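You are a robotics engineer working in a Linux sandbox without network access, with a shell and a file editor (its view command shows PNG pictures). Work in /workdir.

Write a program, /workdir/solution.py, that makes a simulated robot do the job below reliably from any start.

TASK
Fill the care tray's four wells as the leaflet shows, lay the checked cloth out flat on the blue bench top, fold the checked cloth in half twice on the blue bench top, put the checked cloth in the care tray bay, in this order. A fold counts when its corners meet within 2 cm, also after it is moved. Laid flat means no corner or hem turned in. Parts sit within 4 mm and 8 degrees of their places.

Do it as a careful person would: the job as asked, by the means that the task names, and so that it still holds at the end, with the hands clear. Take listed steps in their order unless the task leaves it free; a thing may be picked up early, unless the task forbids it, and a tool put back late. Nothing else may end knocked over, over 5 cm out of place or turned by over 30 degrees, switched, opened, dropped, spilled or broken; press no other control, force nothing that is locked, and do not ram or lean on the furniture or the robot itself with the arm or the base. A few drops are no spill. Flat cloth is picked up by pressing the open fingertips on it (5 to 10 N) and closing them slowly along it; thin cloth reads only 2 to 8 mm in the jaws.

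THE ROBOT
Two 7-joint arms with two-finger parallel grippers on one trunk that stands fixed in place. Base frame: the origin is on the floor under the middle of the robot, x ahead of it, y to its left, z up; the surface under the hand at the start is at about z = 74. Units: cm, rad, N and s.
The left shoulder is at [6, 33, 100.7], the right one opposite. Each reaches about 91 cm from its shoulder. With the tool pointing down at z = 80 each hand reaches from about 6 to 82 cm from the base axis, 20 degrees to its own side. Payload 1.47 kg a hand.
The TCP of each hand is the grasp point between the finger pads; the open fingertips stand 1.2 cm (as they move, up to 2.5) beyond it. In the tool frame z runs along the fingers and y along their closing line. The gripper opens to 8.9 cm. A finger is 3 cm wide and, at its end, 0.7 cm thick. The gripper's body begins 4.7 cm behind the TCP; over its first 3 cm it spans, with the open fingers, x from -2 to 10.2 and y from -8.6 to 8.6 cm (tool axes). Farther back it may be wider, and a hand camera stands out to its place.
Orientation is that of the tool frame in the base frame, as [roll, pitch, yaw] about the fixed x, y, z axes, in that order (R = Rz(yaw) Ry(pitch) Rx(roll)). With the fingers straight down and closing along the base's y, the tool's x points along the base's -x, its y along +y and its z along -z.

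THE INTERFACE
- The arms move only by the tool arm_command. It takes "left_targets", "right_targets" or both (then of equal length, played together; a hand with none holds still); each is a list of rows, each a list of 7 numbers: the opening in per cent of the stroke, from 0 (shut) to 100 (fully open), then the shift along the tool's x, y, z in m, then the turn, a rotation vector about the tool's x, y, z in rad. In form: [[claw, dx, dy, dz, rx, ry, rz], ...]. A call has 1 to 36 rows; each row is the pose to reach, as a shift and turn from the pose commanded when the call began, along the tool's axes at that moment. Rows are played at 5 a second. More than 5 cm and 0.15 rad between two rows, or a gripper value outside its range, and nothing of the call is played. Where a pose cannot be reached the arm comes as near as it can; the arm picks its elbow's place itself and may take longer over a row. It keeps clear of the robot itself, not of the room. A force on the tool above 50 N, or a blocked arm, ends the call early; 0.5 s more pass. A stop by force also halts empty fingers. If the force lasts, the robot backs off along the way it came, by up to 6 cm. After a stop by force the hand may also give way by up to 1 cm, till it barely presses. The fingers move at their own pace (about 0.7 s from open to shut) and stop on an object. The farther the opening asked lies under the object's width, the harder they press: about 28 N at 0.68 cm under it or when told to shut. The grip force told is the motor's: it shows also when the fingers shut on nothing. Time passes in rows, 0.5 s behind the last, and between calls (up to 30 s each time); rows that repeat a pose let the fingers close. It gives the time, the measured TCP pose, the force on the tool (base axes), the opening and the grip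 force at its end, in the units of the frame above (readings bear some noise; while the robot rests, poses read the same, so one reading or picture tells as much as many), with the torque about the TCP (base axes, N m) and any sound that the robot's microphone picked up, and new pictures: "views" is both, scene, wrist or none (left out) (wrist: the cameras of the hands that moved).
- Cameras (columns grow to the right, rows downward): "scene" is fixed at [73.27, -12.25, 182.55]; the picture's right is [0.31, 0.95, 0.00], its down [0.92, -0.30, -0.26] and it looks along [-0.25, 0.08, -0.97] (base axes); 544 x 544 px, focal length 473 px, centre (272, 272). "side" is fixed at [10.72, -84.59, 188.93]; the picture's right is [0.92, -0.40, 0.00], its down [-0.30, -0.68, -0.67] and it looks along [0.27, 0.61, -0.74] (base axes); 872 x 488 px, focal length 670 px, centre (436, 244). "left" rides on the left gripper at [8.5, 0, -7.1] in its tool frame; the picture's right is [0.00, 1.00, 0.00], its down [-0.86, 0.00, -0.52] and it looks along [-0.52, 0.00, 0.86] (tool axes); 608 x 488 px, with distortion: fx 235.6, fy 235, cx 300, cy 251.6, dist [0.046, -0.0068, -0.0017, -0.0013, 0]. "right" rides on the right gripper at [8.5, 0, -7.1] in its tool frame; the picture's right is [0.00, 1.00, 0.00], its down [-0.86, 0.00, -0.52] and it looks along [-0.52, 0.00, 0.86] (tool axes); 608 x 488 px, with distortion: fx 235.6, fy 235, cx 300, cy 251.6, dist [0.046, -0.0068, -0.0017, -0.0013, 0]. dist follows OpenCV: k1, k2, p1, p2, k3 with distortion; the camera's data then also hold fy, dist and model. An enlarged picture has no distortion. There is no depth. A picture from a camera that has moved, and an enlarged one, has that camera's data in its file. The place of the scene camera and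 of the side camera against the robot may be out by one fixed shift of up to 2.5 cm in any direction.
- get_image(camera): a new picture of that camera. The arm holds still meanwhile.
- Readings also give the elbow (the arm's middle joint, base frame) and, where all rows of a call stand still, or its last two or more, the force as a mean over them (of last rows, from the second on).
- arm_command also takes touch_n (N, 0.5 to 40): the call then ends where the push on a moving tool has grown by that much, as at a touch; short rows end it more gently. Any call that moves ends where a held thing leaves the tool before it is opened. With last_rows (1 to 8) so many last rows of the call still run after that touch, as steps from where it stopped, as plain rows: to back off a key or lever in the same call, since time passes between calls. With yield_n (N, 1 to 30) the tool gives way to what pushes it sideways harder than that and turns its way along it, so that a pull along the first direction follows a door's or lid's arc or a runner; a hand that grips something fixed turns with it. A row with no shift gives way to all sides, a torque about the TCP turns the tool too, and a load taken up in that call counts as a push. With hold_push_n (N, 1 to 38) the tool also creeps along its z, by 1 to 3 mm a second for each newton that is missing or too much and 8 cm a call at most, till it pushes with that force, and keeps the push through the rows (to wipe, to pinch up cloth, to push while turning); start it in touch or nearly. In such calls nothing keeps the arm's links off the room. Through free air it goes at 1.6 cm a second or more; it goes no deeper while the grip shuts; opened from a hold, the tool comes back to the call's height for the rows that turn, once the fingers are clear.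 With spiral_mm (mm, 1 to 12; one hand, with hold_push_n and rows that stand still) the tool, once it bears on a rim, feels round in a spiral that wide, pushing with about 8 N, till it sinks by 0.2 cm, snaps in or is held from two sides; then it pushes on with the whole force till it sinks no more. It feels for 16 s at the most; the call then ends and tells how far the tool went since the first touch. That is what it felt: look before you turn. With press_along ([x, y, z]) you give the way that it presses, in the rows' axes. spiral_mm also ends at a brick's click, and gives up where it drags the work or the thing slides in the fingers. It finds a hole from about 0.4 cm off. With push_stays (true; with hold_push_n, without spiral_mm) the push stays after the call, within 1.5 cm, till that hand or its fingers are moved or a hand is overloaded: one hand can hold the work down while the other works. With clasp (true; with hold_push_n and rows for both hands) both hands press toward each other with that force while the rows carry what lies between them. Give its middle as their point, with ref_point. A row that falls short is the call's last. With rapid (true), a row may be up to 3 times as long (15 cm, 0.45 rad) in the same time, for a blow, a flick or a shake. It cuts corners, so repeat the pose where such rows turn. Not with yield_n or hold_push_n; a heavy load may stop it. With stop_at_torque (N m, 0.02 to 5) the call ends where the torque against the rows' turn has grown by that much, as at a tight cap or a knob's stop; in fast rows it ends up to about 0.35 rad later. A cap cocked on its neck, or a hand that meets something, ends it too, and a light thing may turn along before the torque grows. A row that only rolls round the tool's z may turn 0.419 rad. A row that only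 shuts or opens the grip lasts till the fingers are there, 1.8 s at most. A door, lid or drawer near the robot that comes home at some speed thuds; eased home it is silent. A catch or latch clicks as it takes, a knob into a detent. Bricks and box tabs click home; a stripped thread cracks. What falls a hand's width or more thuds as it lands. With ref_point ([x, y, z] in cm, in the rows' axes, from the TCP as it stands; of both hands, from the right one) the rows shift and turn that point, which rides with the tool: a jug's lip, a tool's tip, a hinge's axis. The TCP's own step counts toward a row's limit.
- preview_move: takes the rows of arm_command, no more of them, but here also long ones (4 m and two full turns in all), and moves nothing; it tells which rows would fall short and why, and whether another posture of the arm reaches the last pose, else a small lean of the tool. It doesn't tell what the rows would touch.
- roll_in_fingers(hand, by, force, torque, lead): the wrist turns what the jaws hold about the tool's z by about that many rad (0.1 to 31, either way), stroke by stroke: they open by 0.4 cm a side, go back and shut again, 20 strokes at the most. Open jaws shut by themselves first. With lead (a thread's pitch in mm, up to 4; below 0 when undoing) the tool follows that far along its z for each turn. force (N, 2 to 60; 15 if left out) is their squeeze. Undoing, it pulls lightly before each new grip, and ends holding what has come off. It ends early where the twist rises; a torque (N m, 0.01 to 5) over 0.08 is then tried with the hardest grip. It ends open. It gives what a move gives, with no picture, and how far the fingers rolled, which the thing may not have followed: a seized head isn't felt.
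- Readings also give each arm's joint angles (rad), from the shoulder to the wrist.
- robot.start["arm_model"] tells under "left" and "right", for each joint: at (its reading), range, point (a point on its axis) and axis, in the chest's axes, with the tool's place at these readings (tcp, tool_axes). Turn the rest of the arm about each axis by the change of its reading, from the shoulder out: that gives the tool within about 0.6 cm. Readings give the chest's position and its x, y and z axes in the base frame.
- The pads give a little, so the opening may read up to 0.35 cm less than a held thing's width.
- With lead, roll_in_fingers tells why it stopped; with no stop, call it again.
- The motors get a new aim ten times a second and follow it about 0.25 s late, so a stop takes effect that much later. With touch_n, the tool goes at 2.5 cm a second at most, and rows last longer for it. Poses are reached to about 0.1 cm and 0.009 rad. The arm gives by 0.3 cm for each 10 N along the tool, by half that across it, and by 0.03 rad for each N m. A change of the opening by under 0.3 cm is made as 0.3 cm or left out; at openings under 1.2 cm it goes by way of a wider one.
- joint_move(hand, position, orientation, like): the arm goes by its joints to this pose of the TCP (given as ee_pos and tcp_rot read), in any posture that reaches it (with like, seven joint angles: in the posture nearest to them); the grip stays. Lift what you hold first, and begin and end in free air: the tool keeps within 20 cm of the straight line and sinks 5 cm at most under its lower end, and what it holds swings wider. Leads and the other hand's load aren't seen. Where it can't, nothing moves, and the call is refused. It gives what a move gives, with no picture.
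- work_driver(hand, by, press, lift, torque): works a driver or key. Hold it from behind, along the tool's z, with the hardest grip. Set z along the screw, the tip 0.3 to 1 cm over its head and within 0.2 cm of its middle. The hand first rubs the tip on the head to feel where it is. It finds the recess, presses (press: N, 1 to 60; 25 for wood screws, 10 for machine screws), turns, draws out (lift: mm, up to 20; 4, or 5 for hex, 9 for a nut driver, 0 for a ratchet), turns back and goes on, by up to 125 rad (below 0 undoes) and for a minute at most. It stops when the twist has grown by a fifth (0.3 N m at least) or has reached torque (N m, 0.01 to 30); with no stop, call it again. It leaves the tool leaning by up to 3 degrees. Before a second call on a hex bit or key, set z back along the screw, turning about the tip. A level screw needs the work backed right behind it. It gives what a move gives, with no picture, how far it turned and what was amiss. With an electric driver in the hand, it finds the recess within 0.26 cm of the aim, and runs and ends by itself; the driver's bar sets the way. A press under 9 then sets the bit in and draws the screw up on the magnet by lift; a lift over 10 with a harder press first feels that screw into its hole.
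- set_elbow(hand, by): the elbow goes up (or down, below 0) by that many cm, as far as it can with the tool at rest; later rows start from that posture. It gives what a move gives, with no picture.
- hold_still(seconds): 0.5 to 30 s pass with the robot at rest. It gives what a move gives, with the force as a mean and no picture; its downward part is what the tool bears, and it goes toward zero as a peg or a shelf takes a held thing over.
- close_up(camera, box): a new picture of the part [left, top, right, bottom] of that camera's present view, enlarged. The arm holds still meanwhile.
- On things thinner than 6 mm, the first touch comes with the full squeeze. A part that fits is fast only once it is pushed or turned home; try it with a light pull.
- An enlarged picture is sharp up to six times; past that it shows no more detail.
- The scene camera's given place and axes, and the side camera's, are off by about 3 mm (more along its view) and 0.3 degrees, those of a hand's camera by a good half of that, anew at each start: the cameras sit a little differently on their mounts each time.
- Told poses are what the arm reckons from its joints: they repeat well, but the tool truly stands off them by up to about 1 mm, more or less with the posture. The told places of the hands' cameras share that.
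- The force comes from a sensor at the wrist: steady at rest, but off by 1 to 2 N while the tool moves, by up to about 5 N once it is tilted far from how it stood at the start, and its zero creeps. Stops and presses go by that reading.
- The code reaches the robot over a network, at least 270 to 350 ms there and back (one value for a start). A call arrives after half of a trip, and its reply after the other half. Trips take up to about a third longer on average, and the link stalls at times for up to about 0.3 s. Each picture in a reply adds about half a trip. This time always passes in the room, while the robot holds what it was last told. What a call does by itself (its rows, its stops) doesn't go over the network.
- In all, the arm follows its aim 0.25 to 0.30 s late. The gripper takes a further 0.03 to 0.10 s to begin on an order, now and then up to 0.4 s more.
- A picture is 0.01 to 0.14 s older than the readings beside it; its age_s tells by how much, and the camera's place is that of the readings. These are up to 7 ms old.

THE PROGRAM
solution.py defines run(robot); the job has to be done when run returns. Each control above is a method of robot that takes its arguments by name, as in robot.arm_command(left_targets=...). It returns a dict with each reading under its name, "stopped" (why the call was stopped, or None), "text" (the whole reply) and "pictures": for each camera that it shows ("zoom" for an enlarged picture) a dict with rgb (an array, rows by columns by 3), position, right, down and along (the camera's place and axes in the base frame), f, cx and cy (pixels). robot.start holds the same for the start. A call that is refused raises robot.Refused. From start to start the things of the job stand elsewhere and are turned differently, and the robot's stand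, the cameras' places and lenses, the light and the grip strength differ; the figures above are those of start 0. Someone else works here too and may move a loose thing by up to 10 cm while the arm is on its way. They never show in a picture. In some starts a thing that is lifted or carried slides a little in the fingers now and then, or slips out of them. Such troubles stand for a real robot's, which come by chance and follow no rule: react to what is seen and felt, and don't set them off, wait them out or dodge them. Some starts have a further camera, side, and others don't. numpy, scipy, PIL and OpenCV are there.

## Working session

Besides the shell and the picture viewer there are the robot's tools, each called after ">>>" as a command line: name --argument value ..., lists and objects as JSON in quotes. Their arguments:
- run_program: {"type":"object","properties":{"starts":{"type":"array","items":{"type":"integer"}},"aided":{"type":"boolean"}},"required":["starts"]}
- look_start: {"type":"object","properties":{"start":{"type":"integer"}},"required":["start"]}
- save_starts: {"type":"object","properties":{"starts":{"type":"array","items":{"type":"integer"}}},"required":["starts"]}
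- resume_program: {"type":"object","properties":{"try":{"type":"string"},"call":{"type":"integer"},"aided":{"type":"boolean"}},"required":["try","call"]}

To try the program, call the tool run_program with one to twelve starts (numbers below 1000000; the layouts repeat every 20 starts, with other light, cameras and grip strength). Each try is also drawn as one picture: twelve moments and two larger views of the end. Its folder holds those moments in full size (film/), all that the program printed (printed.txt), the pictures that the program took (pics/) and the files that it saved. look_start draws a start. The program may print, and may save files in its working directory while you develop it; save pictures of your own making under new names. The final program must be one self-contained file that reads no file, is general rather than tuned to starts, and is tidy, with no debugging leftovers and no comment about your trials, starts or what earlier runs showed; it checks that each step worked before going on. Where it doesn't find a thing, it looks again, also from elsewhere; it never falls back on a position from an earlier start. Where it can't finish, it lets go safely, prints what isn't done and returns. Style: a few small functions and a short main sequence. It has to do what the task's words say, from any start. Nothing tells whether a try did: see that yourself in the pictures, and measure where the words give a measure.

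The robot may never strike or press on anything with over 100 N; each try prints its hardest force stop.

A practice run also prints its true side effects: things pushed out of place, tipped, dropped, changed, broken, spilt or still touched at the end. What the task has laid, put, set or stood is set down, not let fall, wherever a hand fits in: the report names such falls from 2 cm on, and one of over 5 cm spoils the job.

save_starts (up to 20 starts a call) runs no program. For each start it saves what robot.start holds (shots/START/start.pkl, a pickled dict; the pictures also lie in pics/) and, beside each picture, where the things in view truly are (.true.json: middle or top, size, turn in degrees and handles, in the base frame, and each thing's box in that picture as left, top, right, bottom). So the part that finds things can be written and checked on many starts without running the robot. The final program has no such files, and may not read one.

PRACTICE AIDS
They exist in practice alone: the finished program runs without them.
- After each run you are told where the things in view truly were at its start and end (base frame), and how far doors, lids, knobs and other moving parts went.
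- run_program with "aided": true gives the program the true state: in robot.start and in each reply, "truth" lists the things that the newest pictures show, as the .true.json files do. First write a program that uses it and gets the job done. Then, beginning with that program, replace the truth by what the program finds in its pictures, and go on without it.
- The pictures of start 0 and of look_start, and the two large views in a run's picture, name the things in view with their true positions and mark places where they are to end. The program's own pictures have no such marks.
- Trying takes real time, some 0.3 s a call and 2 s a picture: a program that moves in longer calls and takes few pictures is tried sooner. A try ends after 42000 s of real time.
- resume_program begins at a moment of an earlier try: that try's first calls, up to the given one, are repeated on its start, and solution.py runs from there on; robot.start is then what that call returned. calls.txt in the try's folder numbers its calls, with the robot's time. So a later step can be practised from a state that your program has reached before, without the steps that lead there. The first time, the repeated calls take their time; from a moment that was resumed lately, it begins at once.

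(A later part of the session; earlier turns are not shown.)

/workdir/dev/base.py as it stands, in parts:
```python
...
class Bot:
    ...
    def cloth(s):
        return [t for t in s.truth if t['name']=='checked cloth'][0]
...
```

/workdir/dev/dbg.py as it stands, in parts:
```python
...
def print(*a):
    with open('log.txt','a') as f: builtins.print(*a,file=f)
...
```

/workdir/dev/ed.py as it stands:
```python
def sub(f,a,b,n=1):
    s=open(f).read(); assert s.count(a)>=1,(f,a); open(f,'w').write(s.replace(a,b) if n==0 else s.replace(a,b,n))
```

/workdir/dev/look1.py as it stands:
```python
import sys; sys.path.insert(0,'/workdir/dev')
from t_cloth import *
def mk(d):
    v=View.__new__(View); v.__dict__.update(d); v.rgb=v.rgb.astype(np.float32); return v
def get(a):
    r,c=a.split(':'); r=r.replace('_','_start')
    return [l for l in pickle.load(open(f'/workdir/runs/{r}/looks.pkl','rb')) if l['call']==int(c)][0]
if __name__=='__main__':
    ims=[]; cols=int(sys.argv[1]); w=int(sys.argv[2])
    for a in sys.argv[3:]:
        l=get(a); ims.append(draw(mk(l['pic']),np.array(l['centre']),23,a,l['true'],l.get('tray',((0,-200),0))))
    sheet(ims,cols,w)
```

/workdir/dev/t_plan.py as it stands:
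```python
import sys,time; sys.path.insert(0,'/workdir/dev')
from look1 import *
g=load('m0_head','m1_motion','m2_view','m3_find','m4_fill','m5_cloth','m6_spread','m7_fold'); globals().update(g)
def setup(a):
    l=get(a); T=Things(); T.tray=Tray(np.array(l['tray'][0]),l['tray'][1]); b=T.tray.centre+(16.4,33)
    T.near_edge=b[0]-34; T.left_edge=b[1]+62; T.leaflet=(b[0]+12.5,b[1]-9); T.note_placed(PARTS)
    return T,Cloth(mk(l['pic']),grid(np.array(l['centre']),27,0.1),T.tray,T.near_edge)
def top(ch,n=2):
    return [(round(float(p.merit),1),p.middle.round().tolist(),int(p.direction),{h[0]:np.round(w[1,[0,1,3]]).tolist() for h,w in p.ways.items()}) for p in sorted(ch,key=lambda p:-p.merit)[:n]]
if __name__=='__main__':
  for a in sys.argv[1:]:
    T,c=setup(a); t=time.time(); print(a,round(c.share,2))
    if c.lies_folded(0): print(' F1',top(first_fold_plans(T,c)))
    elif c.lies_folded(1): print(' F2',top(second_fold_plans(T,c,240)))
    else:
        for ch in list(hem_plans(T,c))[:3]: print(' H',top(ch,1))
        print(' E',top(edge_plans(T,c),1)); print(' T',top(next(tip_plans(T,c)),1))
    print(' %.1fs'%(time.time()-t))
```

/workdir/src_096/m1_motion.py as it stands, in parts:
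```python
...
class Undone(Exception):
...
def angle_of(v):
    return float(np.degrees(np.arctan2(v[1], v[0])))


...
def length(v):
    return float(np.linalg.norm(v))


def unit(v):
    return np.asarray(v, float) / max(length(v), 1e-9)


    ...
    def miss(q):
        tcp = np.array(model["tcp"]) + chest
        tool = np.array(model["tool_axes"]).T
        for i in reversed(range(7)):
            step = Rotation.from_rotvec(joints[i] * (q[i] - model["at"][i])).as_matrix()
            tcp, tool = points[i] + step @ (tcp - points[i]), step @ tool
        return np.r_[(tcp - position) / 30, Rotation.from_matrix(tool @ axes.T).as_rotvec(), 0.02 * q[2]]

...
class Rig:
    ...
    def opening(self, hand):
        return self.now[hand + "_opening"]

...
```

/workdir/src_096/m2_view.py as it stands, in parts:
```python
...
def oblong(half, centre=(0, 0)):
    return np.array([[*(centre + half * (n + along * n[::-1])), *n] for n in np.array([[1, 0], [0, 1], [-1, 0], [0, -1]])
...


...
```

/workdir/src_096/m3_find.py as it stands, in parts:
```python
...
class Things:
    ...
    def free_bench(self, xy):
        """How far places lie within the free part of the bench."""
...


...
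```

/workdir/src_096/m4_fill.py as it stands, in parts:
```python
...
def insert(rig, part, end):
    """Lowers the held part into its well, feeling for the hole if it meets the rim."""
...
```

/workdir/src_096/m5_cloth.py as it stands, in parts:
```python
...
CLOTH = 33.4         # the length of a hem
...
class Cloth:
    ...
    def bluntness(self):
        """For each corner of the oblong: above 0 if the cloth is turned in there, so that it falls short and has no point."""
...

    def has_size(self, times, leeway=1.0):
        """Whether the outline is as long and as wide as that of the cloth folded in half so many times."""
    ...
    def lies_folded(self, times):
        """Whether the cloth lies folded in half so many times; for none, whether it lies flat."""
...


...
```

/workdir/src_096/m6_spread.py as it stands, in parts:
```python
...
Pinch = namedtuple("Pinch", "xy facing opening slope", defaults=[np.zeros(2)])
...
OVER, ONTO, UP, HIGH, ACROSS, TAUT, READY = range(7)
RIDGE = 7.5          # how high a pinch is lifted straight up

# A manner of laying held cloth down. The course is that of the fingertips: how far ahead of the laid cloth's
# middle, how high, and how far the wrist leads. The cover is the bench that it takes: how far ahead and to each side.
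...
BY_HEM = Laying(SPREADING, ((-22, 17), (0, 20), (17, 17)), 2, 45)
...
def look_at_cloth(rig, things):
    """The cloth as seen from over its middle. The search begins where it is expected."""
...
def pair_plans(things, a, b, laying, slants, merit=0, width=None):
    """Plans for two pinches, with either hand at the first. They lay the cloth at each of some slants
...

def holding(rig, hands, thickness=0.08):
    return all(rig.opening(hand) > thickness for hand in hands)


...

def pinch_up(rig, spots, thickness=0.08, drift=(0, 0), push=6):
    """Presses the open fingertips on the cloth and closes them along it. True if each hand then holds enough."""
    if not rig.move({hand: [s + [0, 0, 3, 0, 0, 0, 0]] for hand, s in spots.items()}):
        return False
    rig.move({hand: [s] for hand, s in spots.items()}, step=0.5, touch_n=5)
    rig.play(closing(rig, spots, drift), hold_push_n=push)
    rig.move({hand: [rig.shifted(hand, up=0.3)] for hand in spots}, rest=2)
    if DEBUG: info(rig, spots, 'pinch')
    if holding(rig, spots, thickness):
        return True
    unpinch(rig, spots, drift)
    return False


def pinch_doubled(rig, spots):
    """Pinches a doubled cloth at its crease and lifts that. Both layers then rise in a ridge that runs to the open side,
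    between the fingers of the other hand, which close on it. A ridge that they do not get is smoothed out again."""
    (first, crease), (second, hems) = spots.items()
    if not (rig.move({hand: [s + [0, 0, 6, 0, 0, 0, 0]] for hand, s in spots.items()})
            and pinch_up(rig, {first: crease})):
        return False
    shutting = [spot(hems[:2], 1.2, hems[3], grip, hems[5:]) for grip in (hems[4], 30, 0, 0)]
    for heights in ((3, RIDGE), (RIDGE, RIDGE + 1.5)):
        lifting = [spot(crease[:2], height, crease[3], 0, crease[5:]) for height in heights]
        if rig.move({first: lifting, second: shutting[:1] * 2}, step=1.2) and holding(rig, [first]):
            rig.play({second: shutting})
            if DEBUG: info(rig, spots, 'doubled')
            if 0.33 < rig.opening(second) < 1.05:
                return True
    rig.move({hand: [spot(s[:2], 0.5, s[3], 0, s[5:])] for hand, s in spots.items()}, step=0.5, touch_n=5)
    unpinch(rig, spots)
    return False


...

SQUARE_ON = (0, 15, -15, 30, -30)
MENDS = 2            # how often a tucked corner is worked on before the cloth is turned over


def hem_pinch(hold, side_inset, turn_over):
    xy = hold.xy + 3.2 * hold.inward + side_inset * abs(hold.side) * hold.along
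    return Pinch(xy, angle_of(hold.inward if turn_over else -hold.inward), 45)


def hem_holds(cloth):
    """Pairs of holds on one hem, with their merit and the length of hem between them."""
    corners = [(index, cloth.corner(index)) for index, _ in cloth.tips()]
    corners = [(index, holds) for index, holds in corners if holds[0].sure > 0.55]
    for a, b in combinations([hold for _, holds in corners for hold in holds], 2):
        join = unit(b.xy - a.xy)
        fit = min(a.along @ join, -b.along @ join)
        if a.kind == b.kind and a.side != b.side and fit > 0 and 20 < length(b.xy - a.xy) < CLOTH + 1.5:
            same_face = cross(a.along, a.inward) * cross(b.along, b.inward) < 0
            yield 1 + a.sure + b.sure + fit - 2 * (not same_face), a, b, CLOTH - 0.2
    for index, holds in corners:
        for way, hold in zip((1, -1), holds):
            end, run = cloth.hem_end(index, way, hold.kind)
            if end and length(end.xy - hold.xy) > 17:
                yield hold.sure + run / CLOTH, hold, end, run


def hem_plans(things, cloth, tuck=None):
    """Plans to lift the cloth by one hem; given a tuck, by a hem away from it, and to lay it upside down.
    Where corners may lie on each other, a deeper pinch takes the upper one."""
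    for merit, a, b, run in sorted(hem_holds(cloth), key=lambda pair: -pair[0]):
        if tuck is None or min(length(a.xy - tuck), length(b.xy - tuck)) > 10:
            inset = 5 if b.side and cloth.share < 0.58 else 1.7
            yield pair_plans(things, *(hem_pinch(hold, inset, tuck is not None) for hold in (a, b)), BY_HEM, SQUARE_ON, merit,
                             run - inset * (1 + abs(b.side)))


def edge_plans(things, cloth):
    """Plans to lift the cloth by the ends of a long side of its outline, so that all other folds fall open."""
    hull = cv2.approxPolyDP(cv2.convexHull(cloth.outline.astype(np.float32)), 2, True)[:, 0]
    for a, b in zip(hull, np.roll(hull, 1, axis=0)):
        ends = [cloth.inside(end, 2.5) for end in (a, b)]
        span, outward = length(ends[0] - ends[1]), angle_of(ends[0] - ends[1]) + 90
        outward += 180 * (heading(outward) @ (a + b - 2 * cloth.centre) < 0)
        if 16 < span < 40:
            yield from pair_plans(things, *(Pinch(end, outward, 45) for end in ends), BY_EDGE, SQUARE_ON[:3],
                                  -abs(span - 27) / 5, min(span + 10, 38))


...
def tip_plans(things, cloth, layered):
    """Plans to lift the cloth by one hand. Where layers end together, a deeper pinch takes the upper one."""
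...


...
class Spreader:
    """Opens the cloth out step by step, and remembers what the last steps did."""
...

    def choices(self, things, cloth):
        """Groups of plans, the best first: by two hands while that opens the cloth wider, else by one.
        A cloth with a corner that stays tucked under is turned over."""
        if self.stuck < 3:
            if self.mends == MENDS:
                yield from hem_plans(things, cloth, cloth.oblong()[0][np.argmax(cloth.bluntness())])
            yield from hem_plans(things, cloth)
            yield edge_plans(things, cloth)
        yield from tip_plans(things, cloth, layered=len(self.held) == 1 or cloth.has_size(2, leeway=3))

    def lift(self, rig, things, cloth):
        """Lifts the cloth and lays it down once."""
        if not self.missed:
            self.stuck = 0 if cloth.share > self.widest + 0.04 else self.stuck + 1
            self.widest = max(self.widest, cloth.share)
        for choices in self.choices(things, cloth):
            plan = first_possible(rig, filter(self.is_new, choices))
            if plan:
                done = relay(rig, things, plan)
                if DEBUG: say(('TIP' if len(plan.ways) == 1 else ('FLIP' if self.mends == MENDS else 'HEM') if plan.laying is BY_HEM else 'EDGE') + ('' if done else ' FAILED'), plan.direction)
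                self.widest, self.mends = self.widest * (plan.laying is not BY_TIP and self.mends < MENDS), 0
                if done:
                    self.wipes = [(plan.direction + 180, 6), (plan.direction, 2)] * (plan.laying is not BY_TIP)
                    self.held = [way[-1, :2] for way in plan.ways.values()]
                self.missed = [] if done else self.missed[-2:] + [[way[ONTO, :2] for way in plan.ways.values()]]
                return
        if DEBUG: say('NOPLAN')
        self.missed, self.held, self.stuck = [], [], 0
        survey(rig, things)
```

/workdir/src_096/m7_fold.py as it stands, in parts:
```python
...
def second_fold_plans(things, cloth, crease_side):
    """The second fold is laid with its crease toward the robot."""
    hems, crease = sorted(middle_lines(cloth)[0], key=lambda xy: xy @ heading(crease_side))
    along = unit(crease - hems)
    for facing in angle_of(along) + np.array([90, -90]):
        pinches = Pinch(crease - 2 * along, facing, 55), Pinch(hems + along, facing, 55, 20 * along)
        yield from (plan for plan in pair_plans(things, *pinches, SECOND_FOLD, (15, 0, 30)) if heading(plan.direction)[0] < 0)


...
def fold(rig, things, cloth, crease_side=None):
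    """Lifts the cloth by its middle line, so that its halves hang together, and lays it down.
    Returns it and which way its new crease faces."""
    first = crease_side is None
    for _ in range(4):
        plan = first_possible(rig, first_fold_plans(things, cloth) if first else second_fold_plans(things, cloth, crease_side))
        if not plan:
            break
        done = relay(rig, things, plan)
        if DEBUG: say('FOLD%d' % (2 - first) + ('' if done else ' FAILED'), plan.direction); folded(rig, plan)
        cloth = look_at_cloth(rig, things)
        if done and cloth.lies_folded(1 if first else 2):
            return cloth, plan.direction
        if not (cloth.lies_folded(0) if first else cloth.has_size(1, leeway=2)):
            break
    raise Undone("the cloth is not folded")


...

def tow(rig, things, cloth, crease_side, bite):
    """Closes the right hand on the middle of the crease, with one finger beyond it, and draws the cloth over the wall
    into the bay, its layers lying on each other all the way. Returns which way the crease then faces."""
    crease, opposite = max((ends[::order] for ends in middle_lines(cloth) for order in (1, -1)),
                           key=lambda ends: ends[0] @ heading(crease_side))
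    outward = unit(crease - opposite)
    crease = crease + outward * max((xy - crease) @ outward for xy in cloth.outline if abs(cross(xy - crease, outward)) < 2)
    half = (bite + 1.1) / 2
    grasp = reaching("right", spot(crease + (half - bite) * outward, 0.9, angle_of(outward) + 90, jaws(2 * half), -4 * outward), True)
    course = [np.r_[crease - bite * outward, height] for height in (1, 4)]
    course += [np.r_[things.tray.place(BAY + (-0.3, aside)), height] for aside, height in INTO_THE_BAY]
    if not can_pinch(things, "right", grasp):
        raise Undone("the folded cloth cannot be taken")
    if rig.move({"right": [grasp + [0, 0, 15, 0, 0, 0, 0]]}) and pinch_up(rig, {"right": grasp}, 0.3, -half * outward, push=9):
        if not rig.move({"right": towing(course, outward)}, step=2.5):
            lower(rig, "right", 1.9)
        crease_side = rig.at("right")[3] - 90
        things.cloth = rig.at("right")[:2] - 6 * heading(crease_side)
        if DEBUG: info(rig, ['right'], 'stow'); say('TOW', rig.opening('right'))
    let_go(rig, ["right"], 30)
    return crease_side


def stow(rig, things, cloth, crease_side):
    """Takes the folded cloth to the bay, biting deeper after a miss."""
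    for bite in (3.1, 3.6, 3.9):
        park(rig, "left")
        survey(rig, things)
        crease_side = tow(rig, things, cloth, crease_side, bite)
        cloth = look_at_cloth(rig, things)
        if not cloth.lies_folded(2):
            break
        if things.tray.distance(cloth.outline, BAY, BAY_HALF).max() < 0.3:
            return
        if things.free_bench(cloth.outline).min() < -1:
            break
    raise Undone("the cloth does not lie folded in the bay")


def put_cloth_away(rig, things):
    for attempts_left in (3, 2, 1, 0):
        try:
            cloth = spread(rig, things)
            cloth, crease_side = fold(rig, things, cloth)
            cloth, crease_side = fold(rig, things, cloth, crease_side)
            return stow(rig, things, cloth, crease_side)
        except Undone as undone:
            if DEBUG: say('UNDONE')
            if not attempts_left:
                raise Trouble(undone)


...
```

View /workdir/view/a.png

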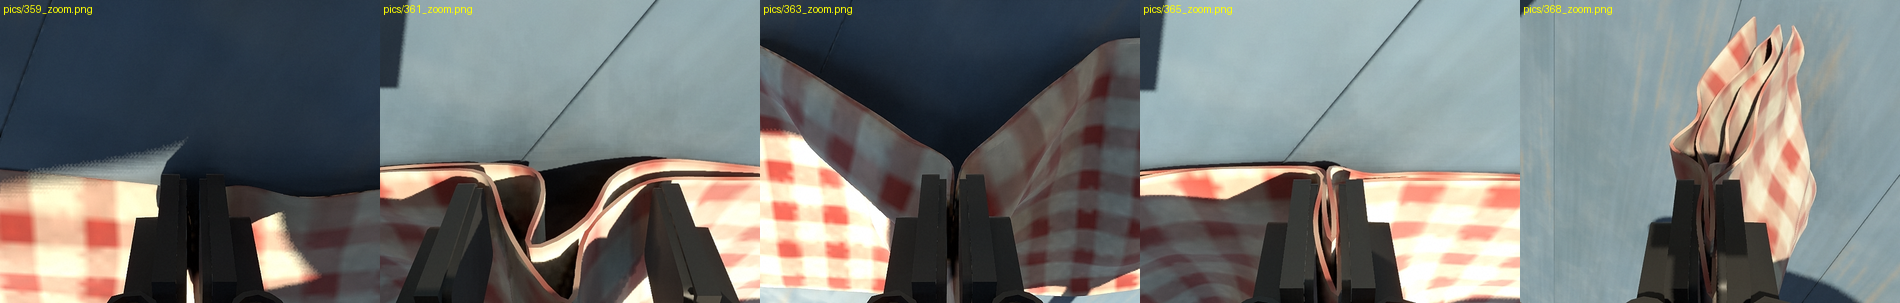

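```bash
cd /workdir; cat > /tmp/e2.py <<'EOF'
import sys; sys.path.insert(0,'dev')
from ed import sub
f='src/m6_spread.py'; g='src/m7_fold.py'
sub(f,"RIDGE = 7.5          # how high a pinch is lifted straight up\n","RIDGE = 7.5          # how high a pinch is lifted straight up\nPLY = 0.117          # what each thickness of cloth adds to the jaws' opening\n")
sub(f,'''def holding(rig, hands, thickness=0.08):
    return all(rig.opening(hand) > thickness for hand in hands)''','''def holding(rig, hands, plies=1):
    return all(rig.opening(hand) > (plies - 0.5) * PLY for hand in hands)''')
sub(f,"def pinch_up(rig, spots, thickness=0.08,","def pinch_up(rig, spots, plies=1,")
sub(f,"if holding(rig, spots, thickness):","if holding(rig, spots, plies):")
sub(f,"and pinch_up(rig, {first: crease})):","and pinch_up(rig, {first: crease}, plies=3)):")
sub(f,"for grip in (hems[4], 30, 0, 0)]","for grip in (hems[4], 30, 0, 0, 0)]")
sub(f,"if 0.33 < rig.opening(second) < 1.05:","if holding(rig, [second], plies=4) and not holding(rig, [second], plies=9):")
sub(g,"Pinch(crease - 2 * along, facing, 55), Pinch(hems + along, facing, 55, 20 * along)","Pinch(crease - 1.6 * along, facing, 55), Pinch(hems + 1.8 * along, facing, 55, 20 * along)")
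sub(g,"        if not (cloth.lies_folded(0) if first else cloth.has_size(1, leeway=2)):","        if not cloth.lies_folded(0 if first else 1):")
EOF
python3 /tmp/e2.py; grep -h "  pinch " runs/096*/log.txt | sed 's/.*open \([-0-9.]*\).*/\1/' | sort -n | uniq -c | head -14 | tr '\n' ';'; python3 dev/look1.py 6 320 096_104:247 096_104:264 096_104:281 096_104:298 096_104:433 096_104:451 096_109:132 096_109:150 096_109:168 096_109:186 096_109:204 096_104:469 096_105:110 096_105:128 096_105:146 096_116:152 096_116:191 096_116:228
```

```text
      4 0.0;      1 0.08;      2 0.11;      2 0.12;      3 0.15;      1 0.16;      6 0.2;      2 0.21;     16 0.23;     54 0.24;     20 0.25;      1 0.26;      2 0.27;     11 0.28;
```

View /workdir/view/a.png

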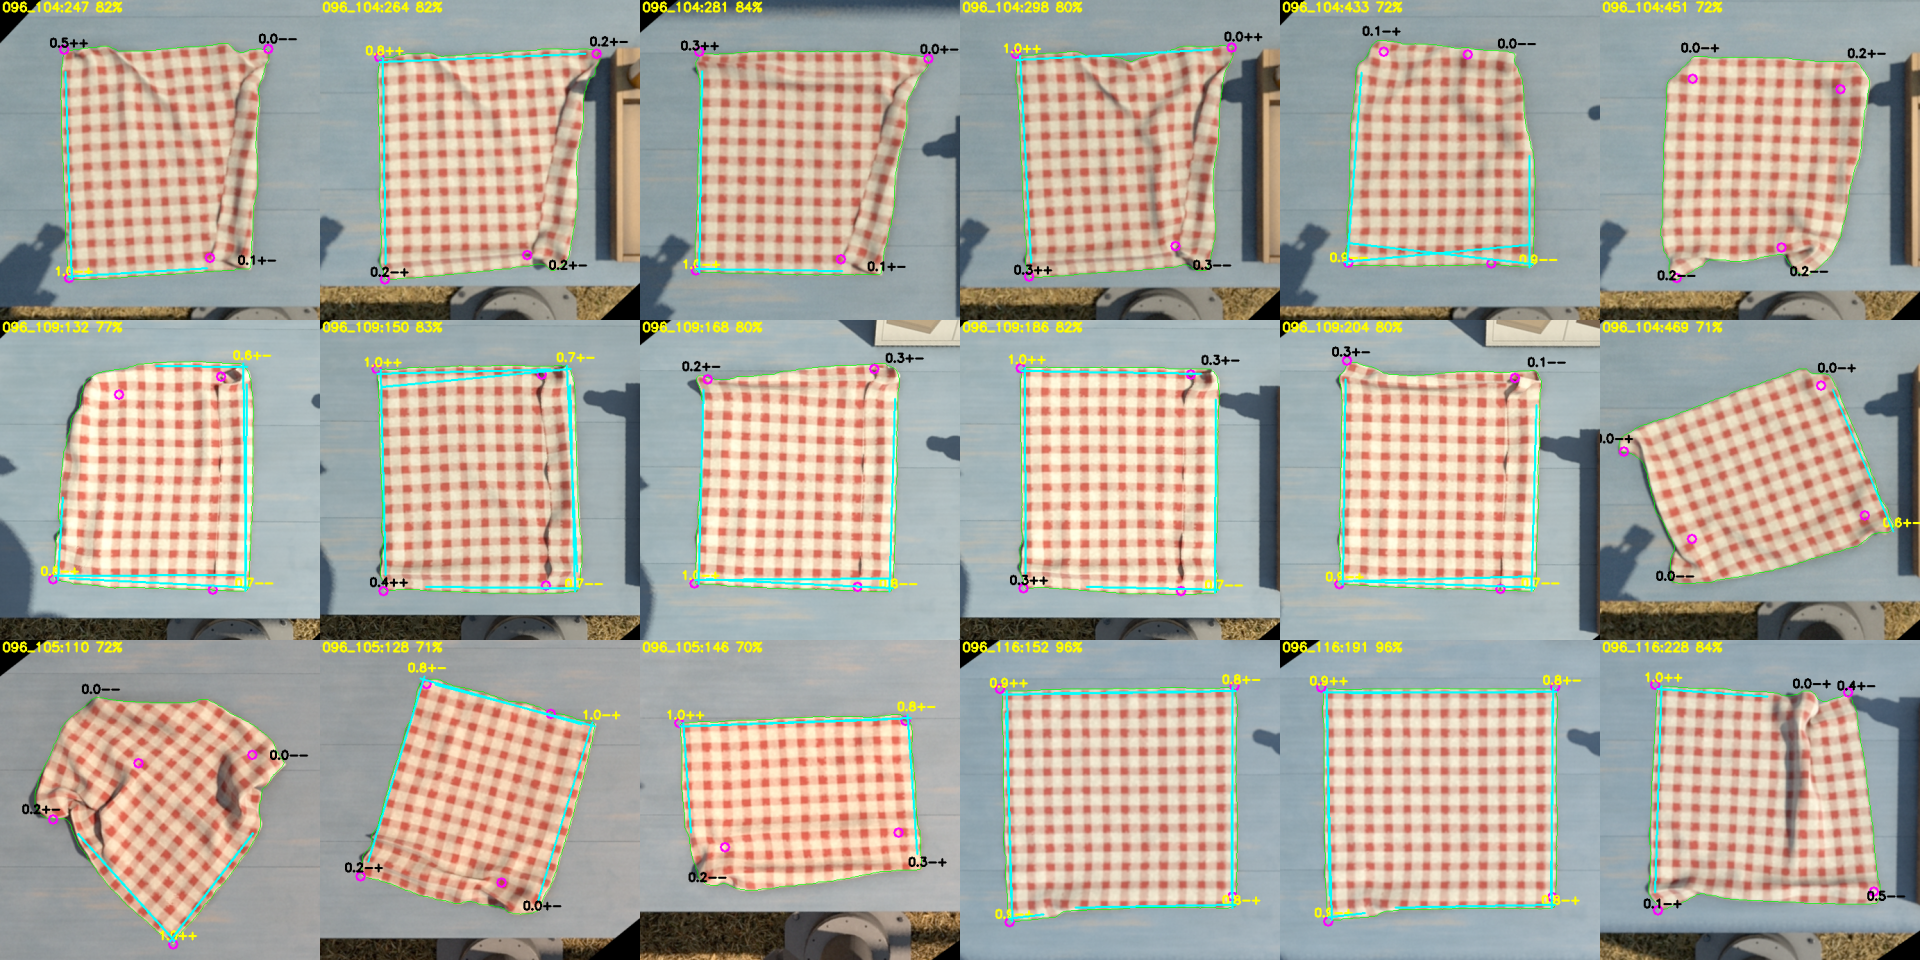

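```bash
cd /workdir && cat > dev/t_h.py <<'EOF'
from t_plan import *
for a in sys.argv[1:]:
    T,c=setup(a); print(a,round(c.share,2))
    H=sorted(hem_holds(c),key=lambda p:-p[0])
    for (m,x,y,r),ch in zip(H[:5],hem_plans(T,c)): print('   %.1f'%m,x.xy.round(),y.xy.round(),round(length(x.xy-y.xy)),round(r),[(p[0],p[2]) for p in top(ch,1)])
EOF
python3 dev/t_h.py 096_104:247 096_104:264 096_104:281 096_109:150 096_109:168 096_105:128 096_116:152 096_116:191; grep -A4 -E "LOOK call (247|264|281) " runs/096_start104/log.txt | grep -E "plan|preview" | cut -c1-220
```

```text
096_104:247 0.82
   1.9 [37. 33.] [67. 34.] 30 30 []
   1.6 [37. 33.] [38. 13.] 20 20 [(0.9, 180)]
096_104:264 0.82
   1.7 [66. 22.] [36. 21.] 30 30 []
   1.7 [66. 22.] [67. -8.] 30 30 [(1.5, 0)]
096_104:281 0.84
   1.9 [43. 28.] [72. 28.] 29 29 []
   1.6 [43. 28.] [43.  7.] 21 21 [(1.0, 180)]
096_109:150 0.83
   3.7 [69. -6.] [68. 22.] 28 33 [(4.3, 0)]
   3.4 [36. -7.] [69. -6.] 33 33 [(2.2, 0)]
   1.9 [68. 22.] [39. 21.] 30 30 []
   1.7 [68. 22.] [69. -3.] 25 25 [(2.2, 0)]
   1.6 [69. -6.] [66. 22.] 28 30 [(-7.2, 0)]
096_109:168 0.8
   3.8 [43. -3.] [44. 25.] 28 33 [(4.5, 180)]
   1.9 [44. 25.] [45. -3.] 28 30 [(2.4, 180)]
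   1.8 [44. 25.] [72. 25.] 28 28 []
   1.6 [43. -3.] [71. -4.] 28 28 [(-0.3, 0)]
   1.6 [43. -3.] [44. 24.] 27 27 [(1.9, 180)]
096_105:128 0.71
   1.8 [ 64. -13.] [38. -5.] 27 27 [(1.7, 180)]
   1.7 [ 64. -13.] [70. 10.] 24 24 [(2.7, 0)]
   1.6 [71. 12.] [44. 20.] 28 28 [(-0.2, 0)]
   1.5 [71. 12.] [ 64. -11.] 24 24 [(2.5, 0)]
096_116:152 0.97
   3.8 [73. 20.] [40. 19.] 33 33 []
   3.7 [ 73. -14.] [73. 20.] 33 33 [(4.9, 0)]
   1.8 [73. 20.] [43. 19.] 30 30 []
   1.8 [73. 20.] [ 73. -10.] 30 30 [(3.0, 0)]
   1.8 [40. 19.] [70. 20.] 30 30 []
096_116:191 0.97
   3.9 [73. 19.] [40. 18.] 33 33 []
   3.7 [ 73. -15.] [73. 19.] 34 33 [(5.0, 0)]
   1.8 [73. 19.] [43. 18.] 30 30 []
   1.8 [73. 19.] [ 73. -11.] 30 30 [(3.1, 0)]
   1.8 [40. 18.] [69. 19.] 30 30 []
   preview every row is in reach
  plan merit 0.9 [52. 10.] 180 {'left': [[40.0, 31.0, 94.0], [76.0, 19.0, 90.0], [39.0, 19.0, 90.0]], 'right': [[41.0, 13.0, 274.0], [76.0, 1.0, 270.0], [39.0, 1.0, 270.0]]}
   preview every row is in reach
  plan merit 1.5 [58. 12.] 0 {'left': [[63.0, 20.0, 85.0], [35.0, 26.0, 90.0], [72.0, 26.0, 90.0]], 'right': [[64.0, -8.0, 85.0], [35.0, -2.0, 90.0], [72.0, -2.0, 90.0]]}
   preview every row is in reach
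  plan merit 1.1 [52. 10.] 180 {'left': [[46.0, 26.0, 92.0], [76.0, 20.0, 90.0], [39.0, 20.0, 90.0]], 'right': [[46.0, 7.0, 270.0], [76.0, 1.0, 270.0], [39.0, 1.0, 270.0]]}
```

```bash
cd /workdir && sed -n 1,60p runs/096_start104/log.txt | grep -v preview | cut -c1-200 | head -50; sed -n 95,247p src/m4_fill.py
```

```text
   find wax tin (array([ 74.9, -29. ]), 0, None) 1.0
   find scouring salt jar (array([ 74.6, -15.8]), 0, None) 0.99
   find flax oil bottle (array([ 72.4, -36.9]), 0, None) 1.0
   find pot brush (array([58.2,  4.6]), 0, None) 0.98
   measure [ 62.44 -20.27] 0.9
   measure [ 62.42 -20.15] 0.94
  lens [ 0.06 -0.01 -0.  ]
   measure [ 62.41 -14.65] 0.96
   find flax oil bottle (array([ 72.6, -36.9]), 0, None) 0.96
   measure [ 72.55 -36.88] 0.63
   grip right [72.5, -36.8, 3.6, -93.2, 32.7, -0.2, -0.2] F [-0.1, 0.1, 0.3] open 3.56 ff 26.8 q [0.3, 0.9, -0.5, 1.2, 0.5, 1.1, 1.3]
  way [[73.0, -37.0, 8.0, -93.0], [62.0, -15.0, 8.0, -90.0], [62.0, -15.0, 8.0, -90.0], [62.0, -15.0, 8.0, -90.0]]
  TRUE flax oil bottle [ 0.09 -0.15] foot 77.4 tilt 0 t 41.1
   STOP call 17 t=43.4 stopped in row 6 (right hand): the force on the tool changed by as much as was asked; the 
   down right [62.4, -14.7, 5.0, -90.2, 32.7, 0.0, 0.3] F [0.2, 0.2, 0.3] open 3.56 ff 26.7 q [0.7, 0.7, -0.5, 1.7, 0.4, 0.9, 1.6]
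   measure [ 62.36 -14.68] 0.71
   measure [ 62.4  -14.74] 0.82
   measure [ 62.42 -20.2 ] 0.94
   find wax tin (array([ 75., -29.]), 0, None) 1.0
   measure [ 75.01 -29.07] 0.95
   grip right [75.0, -29.1, 1.6, -126.7, 48.4, 0.0, -0.0] F [-0.5, 0.0, 0.2] open 4.92 ff 26.9 q [0.3, 1.1, -0.6, 1.0, 0.5, 1.2, 2.0]
  way [[75.0, -29.0, 6.0, -127.0], [62.0, -20.0, 6.0, -90.0], [62.0, -20.0, 6.0, -90.0], [62.0, -20.0, 6.0, -90.0]]
  TRUE wax tin [-0.02  0.  ] foot 77.3 tilt 0 t 66.2
   STOP call 32 t=68.5 stopped in row 6 (right hand): the force on the tool changed by as much as was asked; the 
   down right [62.5, -20.3, 3.0, -89.9, 48.4, 0.1, 0.2] F [-0.4, 0.1, 0.4] open 4.92 ff 27.3 q [0.7, 0.6, -0.5, 1.8, 0.4, 0.8, 1.5]
   measure [ 62.45 -20.21] 0.95
   measure [ 62.45 -20.22] 0.64
   measure [ 62.4  -25.84] 0.95
   find scouring salt jar (array([ 74.9, -15.8]), 0, None) 0.98
   measure [ 74.93 -15.66] 0.81
   grip right [74.9, -15.7, 2.9, -116.2, 36.0, 2.6, 0.6] F [-0.4, -0.2, 0.5] open 3.92 ff 27.3 q [0.5, 1.1, -0.5, 1.0, 0.5, 1.2, 2.1]
  way [[75.0, -16.0, 7.0, -116.0], [62.0, -34.0, 7.0, -90.0], [62.0, -34.0, 7.0, -90.0], [62.0, -26.0, 7.0, -90.0]]
  TRUE scouring salt jar [-0.   -0.06] foot 77.4 tilt 2 t 94.8
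   STOP call 47 t=97.1 stopped in row 6 (right hand): the force on the tool changed by as much as was asked; the 
   down right [62.5, -25.8, 4.4, -89.7, 36.0, 0.4, 1.4] F [-0.3, -0.2, 0.4] open 3.92 ff 26.7 q [0.6, 0.6, -0.5, 1.8, 0.4, 0.8, 1.4]
   measure [ 62.44 -25.8 ] 0.94
   measure [ 62.43 -25.71] 0.71
   measure [ 62.4  -31.11] 0.95
   find pot brush (array([58.3,  4.3]), 0, None) 0.99
   measure [58.24  4.41] 0.59
   grip right [58.2, 4.4, 1.6, -94.3, 41.7, -0.1, 0.1] F [-0.6, -0.4, 0.5] open 4.36 ff 21.6 q [0.9, 0.8, -0.4, 1.4, 0.4, 1.0, 2.1]
  way [[58.0, 4.0, 6.0, -94.0], [70.0, 4.0, 6.0, -90.0], [70.0, -31.0, 6.0, -90.0], [62.0, -31.0, 6.0, -90.0]]
   STOP call 61 t=124.7 stopped in row 30 (right hand): the held thing left the tool; the commanded pose is now th
RETRY pot brush 126.0
  TRUE pot brush [ 67.5 -31.4] foot 73.6 tilt 64 t 126.0
   find pot brush (array([ 68.3, -29.3]), 0, 330) 0.97
   measure [ 62.25 -31.93] 0.28
   measure [ 62.48 -30.65] 0.29
   measure [ 62.4 -31.1] 0.74
   find pot brush (array([ 68. , -31.4]), 0, 180) 0.99
        view = snapshot(rig, "right", before.xy, 10, top / 2)
        if not things.find_part(view, part, before.xy, 6, standing):
            return None
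        xy, base, fallen = things.parts[part]
        if length(xy - before.xy) > 1.2:
            continue
        if fallen is not None:
            grasp = plan_grasp(things, part)
            hover(rig, grasp, top + HOVER)
            return grasp
        xy = measure(view, part.rounds, base, xy, 0.8) if standing else None
        if xy is not None:
            grasp[:3] = *xy, base + part.hold
            return grasp
        standing = True
    return None


def holds(rig, part):
    return abs(rig.opening("right") - 2 * part.radius + 0.15) < 0.4


def grip_part(rig, part, closed):
    width = 2 * part.radius + (-0.7 if closed else 1.2)
    rig.move({"right": [rig.shifted("right", grip=jaws(width))]}, rest=2 * closed)
    return holds(rig, part)


def pick(rig, things, part):
    """Grips a part. Returns the grasp, or None with the hand open."""
    grasp = aim(rig, things, part) if part in things.parts else None
    if grasp is None:
        return None
    things.handled.add(part)
    over = grasp + [0, 0, part.height - part.hold + 1, 0, 0, 0, 0]
    if (rig.move({"right": [over]}, step=3) and rig.move({"right": [grasp]}, step=0.5, rest=1, touch_n=5)
            and grip_part(rig, part, True)):
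        if DEBUG: info(rig, ['right'], 'grip')
        return grasp
    grip_part(rig, part, False)
    return None


def carry(rig, things, part, end):
    """Takes the held part to a spot, by the lowest way that keeps it and the hand clear."""
    start = rig.at("right")
    foot = np.c_[part.radius * circle(1)[::30, :2], np.zeros(12)]
    ahead, across = heading(things.tray.turn), heading(things.tray.turn + 90)
    along = (start[:2] - end[:2]) @ across
    detours = [((0, 0), (0, 0)), (-8 * across, -8 * across)]
    detours += [(out * ahead + share * along * across, out * ahead) for share in (0, 1) for out in (8, -9)]
    for lift, detour in ((lift, detour) for lift in (RIM + 1.2, 9.5, 12.5) for detour in detours):
        way = np.array([start, end, end, end])
        way[1:3, :2] += detour
        way[:, 2] = lift + part.hold
        samples = np.vstack([np.linspace(a, b, 20) for a, b in zip(way, way[1:])])
        if all(things.room(np.vstack([hand_points(s), foot + [s[0], s[1], lift]]), part) > 0.7 for s in samples):
            break
    else:
        way[1:3, :2] = end[:2]
    if DEBUG: print('  way', np.round(way[:, :4]).tolist())
    return rig.move({"right": [*way, end]}, step=2, rest=2) and holds(rig, part)


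def set_down(rig, part, depth):
    """Lowers the held part till it bears, and lets go."""
    rig.move({"right": [rig.shifted("right", up=-depth)]}, step=0.4, touch_n=3)
    grip_part(rig, part, False)


def insert(rig, part, end):
    """Lowers the held part into its well, feeling for the hole if it meets the rim."""
    def sunk():
        return RIM + part.hold - rig.at("right")[2] > 0.8

    if DEBUG: err(rig, part, end[:2])
    seat = end.copy()
    seat[2] = max(part.hold + WELL_FLOOR - 0.3, RIM - 0.2)
    rig.move({"right": [seat]}, step=0.4, touch_n=3)
    if DEBUG: info(rig, ['right'], 'down')
    if not sunk() and holds(rig, part):
        rig.play({"right": [rig.at("right")] * 5}, hold_push_n=8, spiral_mm=4)
        if DEBUG: info(rig, ['right'], 'spiral'); say('SPIRAL', part.name)
    return sunk()


def seated(rig, things, part):
    """Whether a part stands in its well. Only at that height do two views of it agree."""
    well, top = things.tray.place(part.well), WELL_FLOOR + part.height
    yaw, seen = things.tray.turn - 90, []
    for aside in (6, -4):
        hover(rig, vantage(well + aside * heading(yaw), 0, yaw, 80), top + HOVER)
        seen.append(measure(snapshot(rig, "right", well, 6, top / 2), part.rounds, WELL_FLOOR, well, 1.2, 0.3))
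    return all(xy is not None for xy in seen) and length(seen[0] - seen[1]) < 0.5


def place(rig, things, part, grasp, well):
    """Takes the held part to its well. True if it is seen to stand in there; else it goes back where it was."""
    yaw = things.tray.turn - 90
    end = spot(well, RIM + part.hold + 0.6, yaw, rig.grip["right"], (grasp[5:] @ heading(grasp[3])) * heading(yaw))
    if carry(rig, things, part, end) and insert(rig, part, end):
        grip_part(rig, part, False)
        left_at = rig.at("right")
        if seated(rig, things, part):
            return True
        hover(rig, left_at, WELL_FLOOR + part.height + 3)
        rig.move({"right": [left_at]}, step=0.5, touch_n=5)
        grip_part(rig, part, True)
    back = spot(grasp[:2], grasp[2] + 1.5, grasp[3], rig.grip["right"], grasp[5:])
    if holds(rig, part) and carry(rig, things, part, back):
        set_down(rig, part, 2)
    else:
        grip_part(rig, part, False)
    return False


def stand_up(rig, things, part, grasp):
    """Stands the held, fallen part on free bench; if the grasp does not allow it, lays it there to be taken anew."""
    fallen, grip = things.parts[part].fallen, rig.grip["right"]
    lean = -grasp[5:] @ heading(fallen)
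    places = [things.tray.place((x, y)) for x in (6, 11) for y in (22, 26, 31)]
    if lean > 12:
        ends = [spot(xy, 0.7 * part.body + 1.5, 0, grip, (90 - lean, 0)) for xy in places]
    else:
        ends = [spot(xy, 2.5, grasp[3] - fallen + 90, grip, turned(grasp[5:], 90 - fallen)) for xy in places]
    end = max(ends, key=lambda s: min(things.room(np.vstack([hand_points(s), [*s[:2], 0]]), part), 5))
    lifted, over = rig.at("right"), end.copy()
    lifted[2] = over[2] = 14
    turning = np.r_[over[:5], turned(lifted[5:], over[3] - lifted[3])]
    if rig.move({"right": [lifted, turning, over, end]}, step=2.5, rest=1) and holds(rig, part):
        set_down(rig, part, 3)
        rig.move({"right": [rig.shifted("right", -7 * rig.pose("right")[1][:2, 2], 4)]}, step=2)
    elif holds(rig, part):
        set_down(rig, part, rig.at("right")[2])
    rise(rig, "right", 20)


def fill_well(rig, things, part):
    for attempt in range(10):
        well = sight_well(rig, things, part)
        grasp = pick(rig, things, part)
        if grasp is not None and things.parts[part].fallen is not None:
            if DEBUG: say('STANDUP', part.name)
            stand_up(rig, things, part, grasp)
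        elif grasp is not None and place(rig, things, part, grasp, well):
            break
        if DEBUG: say('RETRY', part.name, rig.now['t']); err(rig, part, np.zeros(2))
        survey(rig, things, attempt)
        if part in things.handled and seated(rig, things, part):
            break
    else:
        raise Trouble(f"the {part.name} is not in its well")
    things.note_placed([part])
```

```bash
cd /workdir && sed -n '/^RETRY pot brush 126/,/^filled/p' runs/096_start104/log.txt | grep -E "grip|way|STOP|RETRY|TRUE|STANDUP" | cut -c1-135; grep -c "left the tool" runs/096*/log.txt; grep -h "left the tool" runs/096_start1{07,10,13}/log.txt | cut -c1-70
```

```text
RETRY pot brush 126.0
  TRUE pot brush [ 67.5 -31.4] foot 73.6 tilt 64 t 126.0
   grip right [69.2, -31.4, 0.9, 0.1, 41.7, 0.1, -0.0] F [-0.5, -0.4, 0.5] open 4.32 ff 21.6 q [0.1, 0.8, -0.0, 1.5, 0.0, 0.9, -0.0]
STANDUP pot brush
   STOP call 84 t=172.7 stopped in row 6 (right hand): the force on the tool changed by as much as was asked; the 
RETRY pot brush 177.2
  TRUE pot brush [57.4 11.5] foot 73.4 tilt 94 t 177.2
   grip right [57.6, 10.4, 1.0, 84.3, 41.7, -0.3, 0.2] F [-0.7, -0.4, 0.4] open 4.32 ff 21.3 q [0.5, 1.0, 0.3, 1.2, -0.3, 1.0, -0.6]
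STANDUP pot brush
   STOP call 104 t=217.6 stopped in row 5 (right hand): the force on the tool changed by as much as was asked; the 
RETRY pot brush 222.1
  TRUE pot brush [57.5 -0.3] foot 73.4 tilt 94 t 222.1
   STOP call 123 t=256.1 stopped in row 3 (right hand): the force on the tool changed by as much as was asked; the 
RETRY pot brush 257.4
  TRUE pot brush [57.5 -0.3] foot 73.4 tilt 94 t 257.4
   grip right [57.6, -1.4, 1.0, 83.9, 41.7, -3.0, -27.6] F [-0.1, -0.5, 0.2] open 4.32 ff 21.6 q [0.6, 1.1, 0.2, 1.0, -0.5, 1.5, -0.6]
STANDUP pot brush
   STOP call 149 t=313.3 stopped in row 6 (right hand): the force on the tool changed by as much as was asked; the 
RETRY pot brush 318.0
  TRUE pot brush [56.1  3. ] foot 74.0 tilt 0 t 318.0
   grip right [56.1, 3.1, 1.6, -94.2, 41.7, 0.1, 0.1] F [-0.6, -0.7, 0.6] open 4.36 ff 21.4 q [0.7, 0.7, -0.1, 1.6, 0.1, 0.9, 2.2]
  way [[56.0, 3.0, 6.0, -94.0], [53.0, -31.0, 6.0, -90.0], [53.0, -31.0, 6.0, -90.0], [62.0, -31.0, 6.0, -90.0]]
  TRUE pot brush [-0.   -0.09] foot 77.4 tilt 0 t 363.1
   STOP call 174 t=365.4 stopped in row 6 (right hand): the force on the tool changed by as much as was asked; the 
runs/096_start104/log.txt:2
runs/096_start105/log.txt:0
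runs/096_start106/log.txt:0
runs/096_start107/log.txt:1
runs/096_start108/log.txt:0
runs/096_start109/log.txt:0
runs/096_start110/log.txt:1
runs/096_start111/log.txt:0
runs/096_start112/log.txt:0
runs/096_start113/log.txt:2
runs/096_start116/log.txt:0
runs/096_start118/log.txt:0
   STOP call 31 t=64.8 stopped in row 7 (right hand): the held thing l
   STOP call 123 t=270.5 stopped in row 35 (left hand): the held thing
   STOP call 31 t=62.1 stopped in row 8 (right hand): the held thing l
   STOP call 141 t=285.1 stopped in row 11 (left hand): the held thing
```

```bash
cd /workdir && cat > /tmp/e3.py <<'EOF'
import sys; sys.path.insert(0,'dev')
from ed import sub
f='src/m6_spread.py'; g='src/m7_fold.py'
sub(f,"SQUARE_ON = (0, 15, -15, 30, -30)\n","SQUARE_ON, ASLANT = (0, 15, -15, 30, -30), (40, 30)\n")
s=open(f).read(); a=s.index('def hem_plans('); b=s.index('def edge_plans(')
s=s[:a]+'''def hem_plans(things, cloth, hem, slants, turn_over=False):
    """Plans to lift the cloth by a hem. Where corners may lie on each other, a deeper pinch takes the upper one."""
    inset = 5 if hem.b.side and cloth.share < 0.58 else 1.7
    pinches = (Pinch(hold.xy + 3.2 * hold.inward + inset * abs(hold.side) * hold.along,
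                     angle_of(hold.inward if turn_over else -hold.inward), 45) for hold in (hem.a, hem.b))
    return pair_plans(things, *pinches, BY_HEM, slants, hem.merit, hem.run - inset * (1 + abs(hem.b.side)))


'''+s[b:]
a=s.index('def hem_pinch('); b=s.index('def hem_holds(')
s=s[:a]+s[b:]
open(f,'w').write(s)
sub(f,"turned over\n\n\ndef hem_holds(cloth):\n    \"\"\"Pairs of holds on one hem, with their merit and the length of hem between them.\"\"\"",
"turned over\n\n# Two holds on one hem, and the length of hem between them.\nHem = namedtuple(\"Hem\", \"merit a b run\")\n\n\ndef hems_of(cloth):\n    \"\"\"The hems that run between two corners, or from one corner as far as they can be followed.\"\"\"")
sub(f,"yield 1 + a.sure + b.sure + fit - 2 * (not same_face), a, b, CLOTH - 0.2","yield Hem(1 + a.sure + b.sure + fit - 2 * (not same_face), a, b, CLOTH - 0.2)")
sub(f,"yield hold.sure + run / CLOTH, hold, end, run","yield Hem(hold.sure + run / CLOTH, hold, end, run)")
s=open(f).read(); a=s.index('    def choices('); b=s.index('    def lift(')
s=s[:a]+'''    def choices(self, things, cloth):
        """Groups of plans, the best first: by two hands while that opens the cloth wider, else by one. A fold that stays
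        lies across from the longest hem, so that is taken or brought round. A tuck that stays is turned to the top."""
        hems = sorted(hems_of(cloth), key=lambda hem: -length(hem.a.xy - hem.b.xy) if self.stuck else -hem.merit)
        tuck = cloth.oblong()[0][np.argmax(cloth.bluntness())]
        for hem in hems * (self.mends == MENDS):
            if min(length(hem.a.xy - tuck), length(hem.b.xy - tuck)) > 10:
                yield hem_plans(things, cloth, hem, SQUARE_ON, turn_over=True)
        if self.stuck < 3:
            for hem in hems:
                if self.stuck and abs(hem.a.along @ hems[0].a.along) < 0.7:
                    yield hem_plans(things, cloth, hem, ASLANT)
                yield hem_plans(things, cloth, hem, SQUARE_ON)
            yield edge_plans(things, cloth)
        yield from tip_plans(things, cloth, layered=len(self.held) == 1 or cloth.has_size(2, leeway=3))

'''+s[b:]
open(f,'w').write(s)
sub(g,"def tow(rig, things, cloth, crease_side, bite):","def tow(rig, things, cloth, crease_side):")
sub(g,"    half = (bite + 1.1) / 2\n","    bite, half = 3.1, 2.1\n")
sub(g,'{"right": grasp}, 0.3, -half','{"right": grasp}, 4, -half')
sub(g,'''    """Takes the folded cloth to the bay, biting deeper after a miss."""
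    for bite in (3.1, 3.6, 3.9):''','''    """Takes the folded cloth to the bay. If the jaws do not get all its layers, these lie too loosely in each other."""
    for _ in range(3):''')
sub(g,'''        crease_side = tow(rig, things, cloth, crease_side, bite)
        cloth = look_at_cloth(rig, things)''','''        crease_side = tow(rig, things, cloth, crease_side)
        before, cloth = cloth, look_at_cloth(rig, things)''')
sub(g,"if things.free_bench(cloth.outline).min() < -1:","if things.free_bench(cloth.outline).min() < -1 or length(cloth.centre - before.centre) < 2.5:")
sub(g,"for attempts_left in (3, 2, 1, 0):","for attempts_left in reversed(range(6)):")
EOF
python3 /tmp/e3.py; cat > dev/t_ch.py <<'EOF'
from t_plan import *
for a,mends,stuck in (('096_104:264',0,1),('096_104:281',0,1),('096_109:150',0,1),('096_109:168',0,1),('096_116:191',0,1),('084_100:235',2,1),('096_105:110',0,0),('096_105:75',0,0)):
    T,c=setup(a); S=Spreader(); S.mends=mends; S.stuck=stuck; t=time.time()
    for ch in S.choices(T,c):
        p=top(filter(S.is_new,ch),1)
        if p: break
    print(a,round(c.share,2),p,round(time.time()-t,1))
EOF
python3 dev/t_ch.py
```

```text
096_104:264 0.82 [(1.5, [58.0, 12.0], 0, {'l': [63.0, 20.0, 86.0], 'r': [64.0, -8.0, 84.0]})] 0.6
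096_104:281 0.84 [(1.0, [52.0, 10.0], 180, {'l': [46.0, 26.0, 92.0], 'r': [46.0, 7.0, 270.0]})] 1.4
096_109:150 0.83 [(2.2, [58.0, 6.0], 0, {'r': [38.0, -4.0, 4.0], 'l': [67.0, -3.0, 2.0]})] 1.1
096_109:168 0.8 [(4.5, [54.0, 6.0], 180, {'r': [46.0, -2.0, 267.0], 'l': [47.0, 24.0, 87.0]})] 0.6
096_116:191 0.97 [(5.0, [58.0, 2.0], 0, {'r': [70.0, -13.0, -89.0], 'l': [70.0, 17.0, 88.0]})] 0.6
084_100:235 1.02 [(3.1, [48.0, 16.0], 0, {'l': [31.0, 1.0, 357.0], 'r': [61.0, -0.0, 182.0]})] 1.2
096_105:110 0.73 [(-7.5, [54.0, -0.0], 180, {'l': [39.0, 3.0, 320.0], 'r': [52.0, -7.0, 333.0]})] 1.2
096_105:75 0.31 [(1.5, [54.0, 4.0], 70, {'l': [69.0, 35.0, 267.0]})] 0.4
```

```bash
cd /workdir && cat > /tmp/e4.py <<'EOF'
import sys; sys.path.insert(0,'dev')
from ed import sub
f='src/m6_spread.py'
s=open(f).read(); a=s.index('    def choices('); b=s.index('    def lift(')
s=s[:a]+'''    def repeats(self, hem):
        """Whether a hem runs as the one that was last held in vain."""
        return self.stuck > 0 and len(self.held) == 2 and abs(hem.a.along @ unit(self.held[0] - self.held[1])) > 0.7

    def choices(self, things, cloth):
        """Groups of plans, the best first: by two hands while that opens the cloth wider, else by one.
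        A tuck that stays is turned to the top; for a fold that stays, another hem is taken or brought round."""
        hems = sorted(hems_of(cloth), key=lambda hem: (self.repeats(hem), -hem.merit))
        tuck = cloth.oblong()[0][np.argmax(cloth.bluntness())]
        for hem in hems:
            if self.mends == MENDS and min(length(hem.a.xy - tuck), length(hem.b.xy - tuck)) > 10:
                yield hem_plans(things, cloth, hem, SQUARE_ON, turn_over=True)
        if self.stuck < 3:
            for hem in hems:
                if self.repeats(hem):
                    yield hem_plans(things, cloth, hem, ASLANT)
                yield hem_plans(things, cloth, hem, SQUARE_ON)
            yield edge_plans(things, cloth)
        yield from tip_plans(things, cloth, layered=len(self.held) == 1 or cloth.has_size(2, leeway=3))

'''+s[b:]
open(f,'w').write(s)
EOF
python3 /tmp/e4.py; cat > dev/t_ch.py <<'EOF'
from t_plan import *
for a in ('096_104:264','096_104:281','096_109:168','096_109:186','096_116:191'):
    T,c=setup(a); H=[h for h in hems_of(c) if abs(h.a.along[1])>0.7]; h=max(H,key=lambda h:h.merit)
    print(a,[(s,[p[:2] for p in top(hem_plans(T,c,h,(s,)),1)]) for s in (-40,-30,20,30,40,50)])
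EOF
python3 dev/t_ch.py
```

```text
096_104:264 [(-40, [(-0.8, [63.0, 25.0])]), (-30, [(-0.3, [63.0, 22.0])]), (20, []), (30, []), (40, []), (50, [])]
096_104:281 [(-40, []), (-30, []), (20, [(-2.5, [54.0, 9.0])]), (30, []), (40, []), (50, [])]
096_109:168 [(-40, [(1.3, [57.0, 17.0])]), (-30, [(1.9, [57.0, 18.0])]), (20, [(0.6, [54.0, 6.0])]), (30, []), (40, []), (50, [])]
096_109:186 [(-40, [(-9.6, [63.0, 22.0])]), (-30, []), (20, []), (30, []), (40, []), (50, [])]
096_116:191 [(-40, [(-0.1, [63.0, 22.0])]), (-30, [(0.8, [63.0, 22.0])]), (20, [(-0.0, [60.0, 4.0])]), (30, []), (40, []), (50, [])]
```

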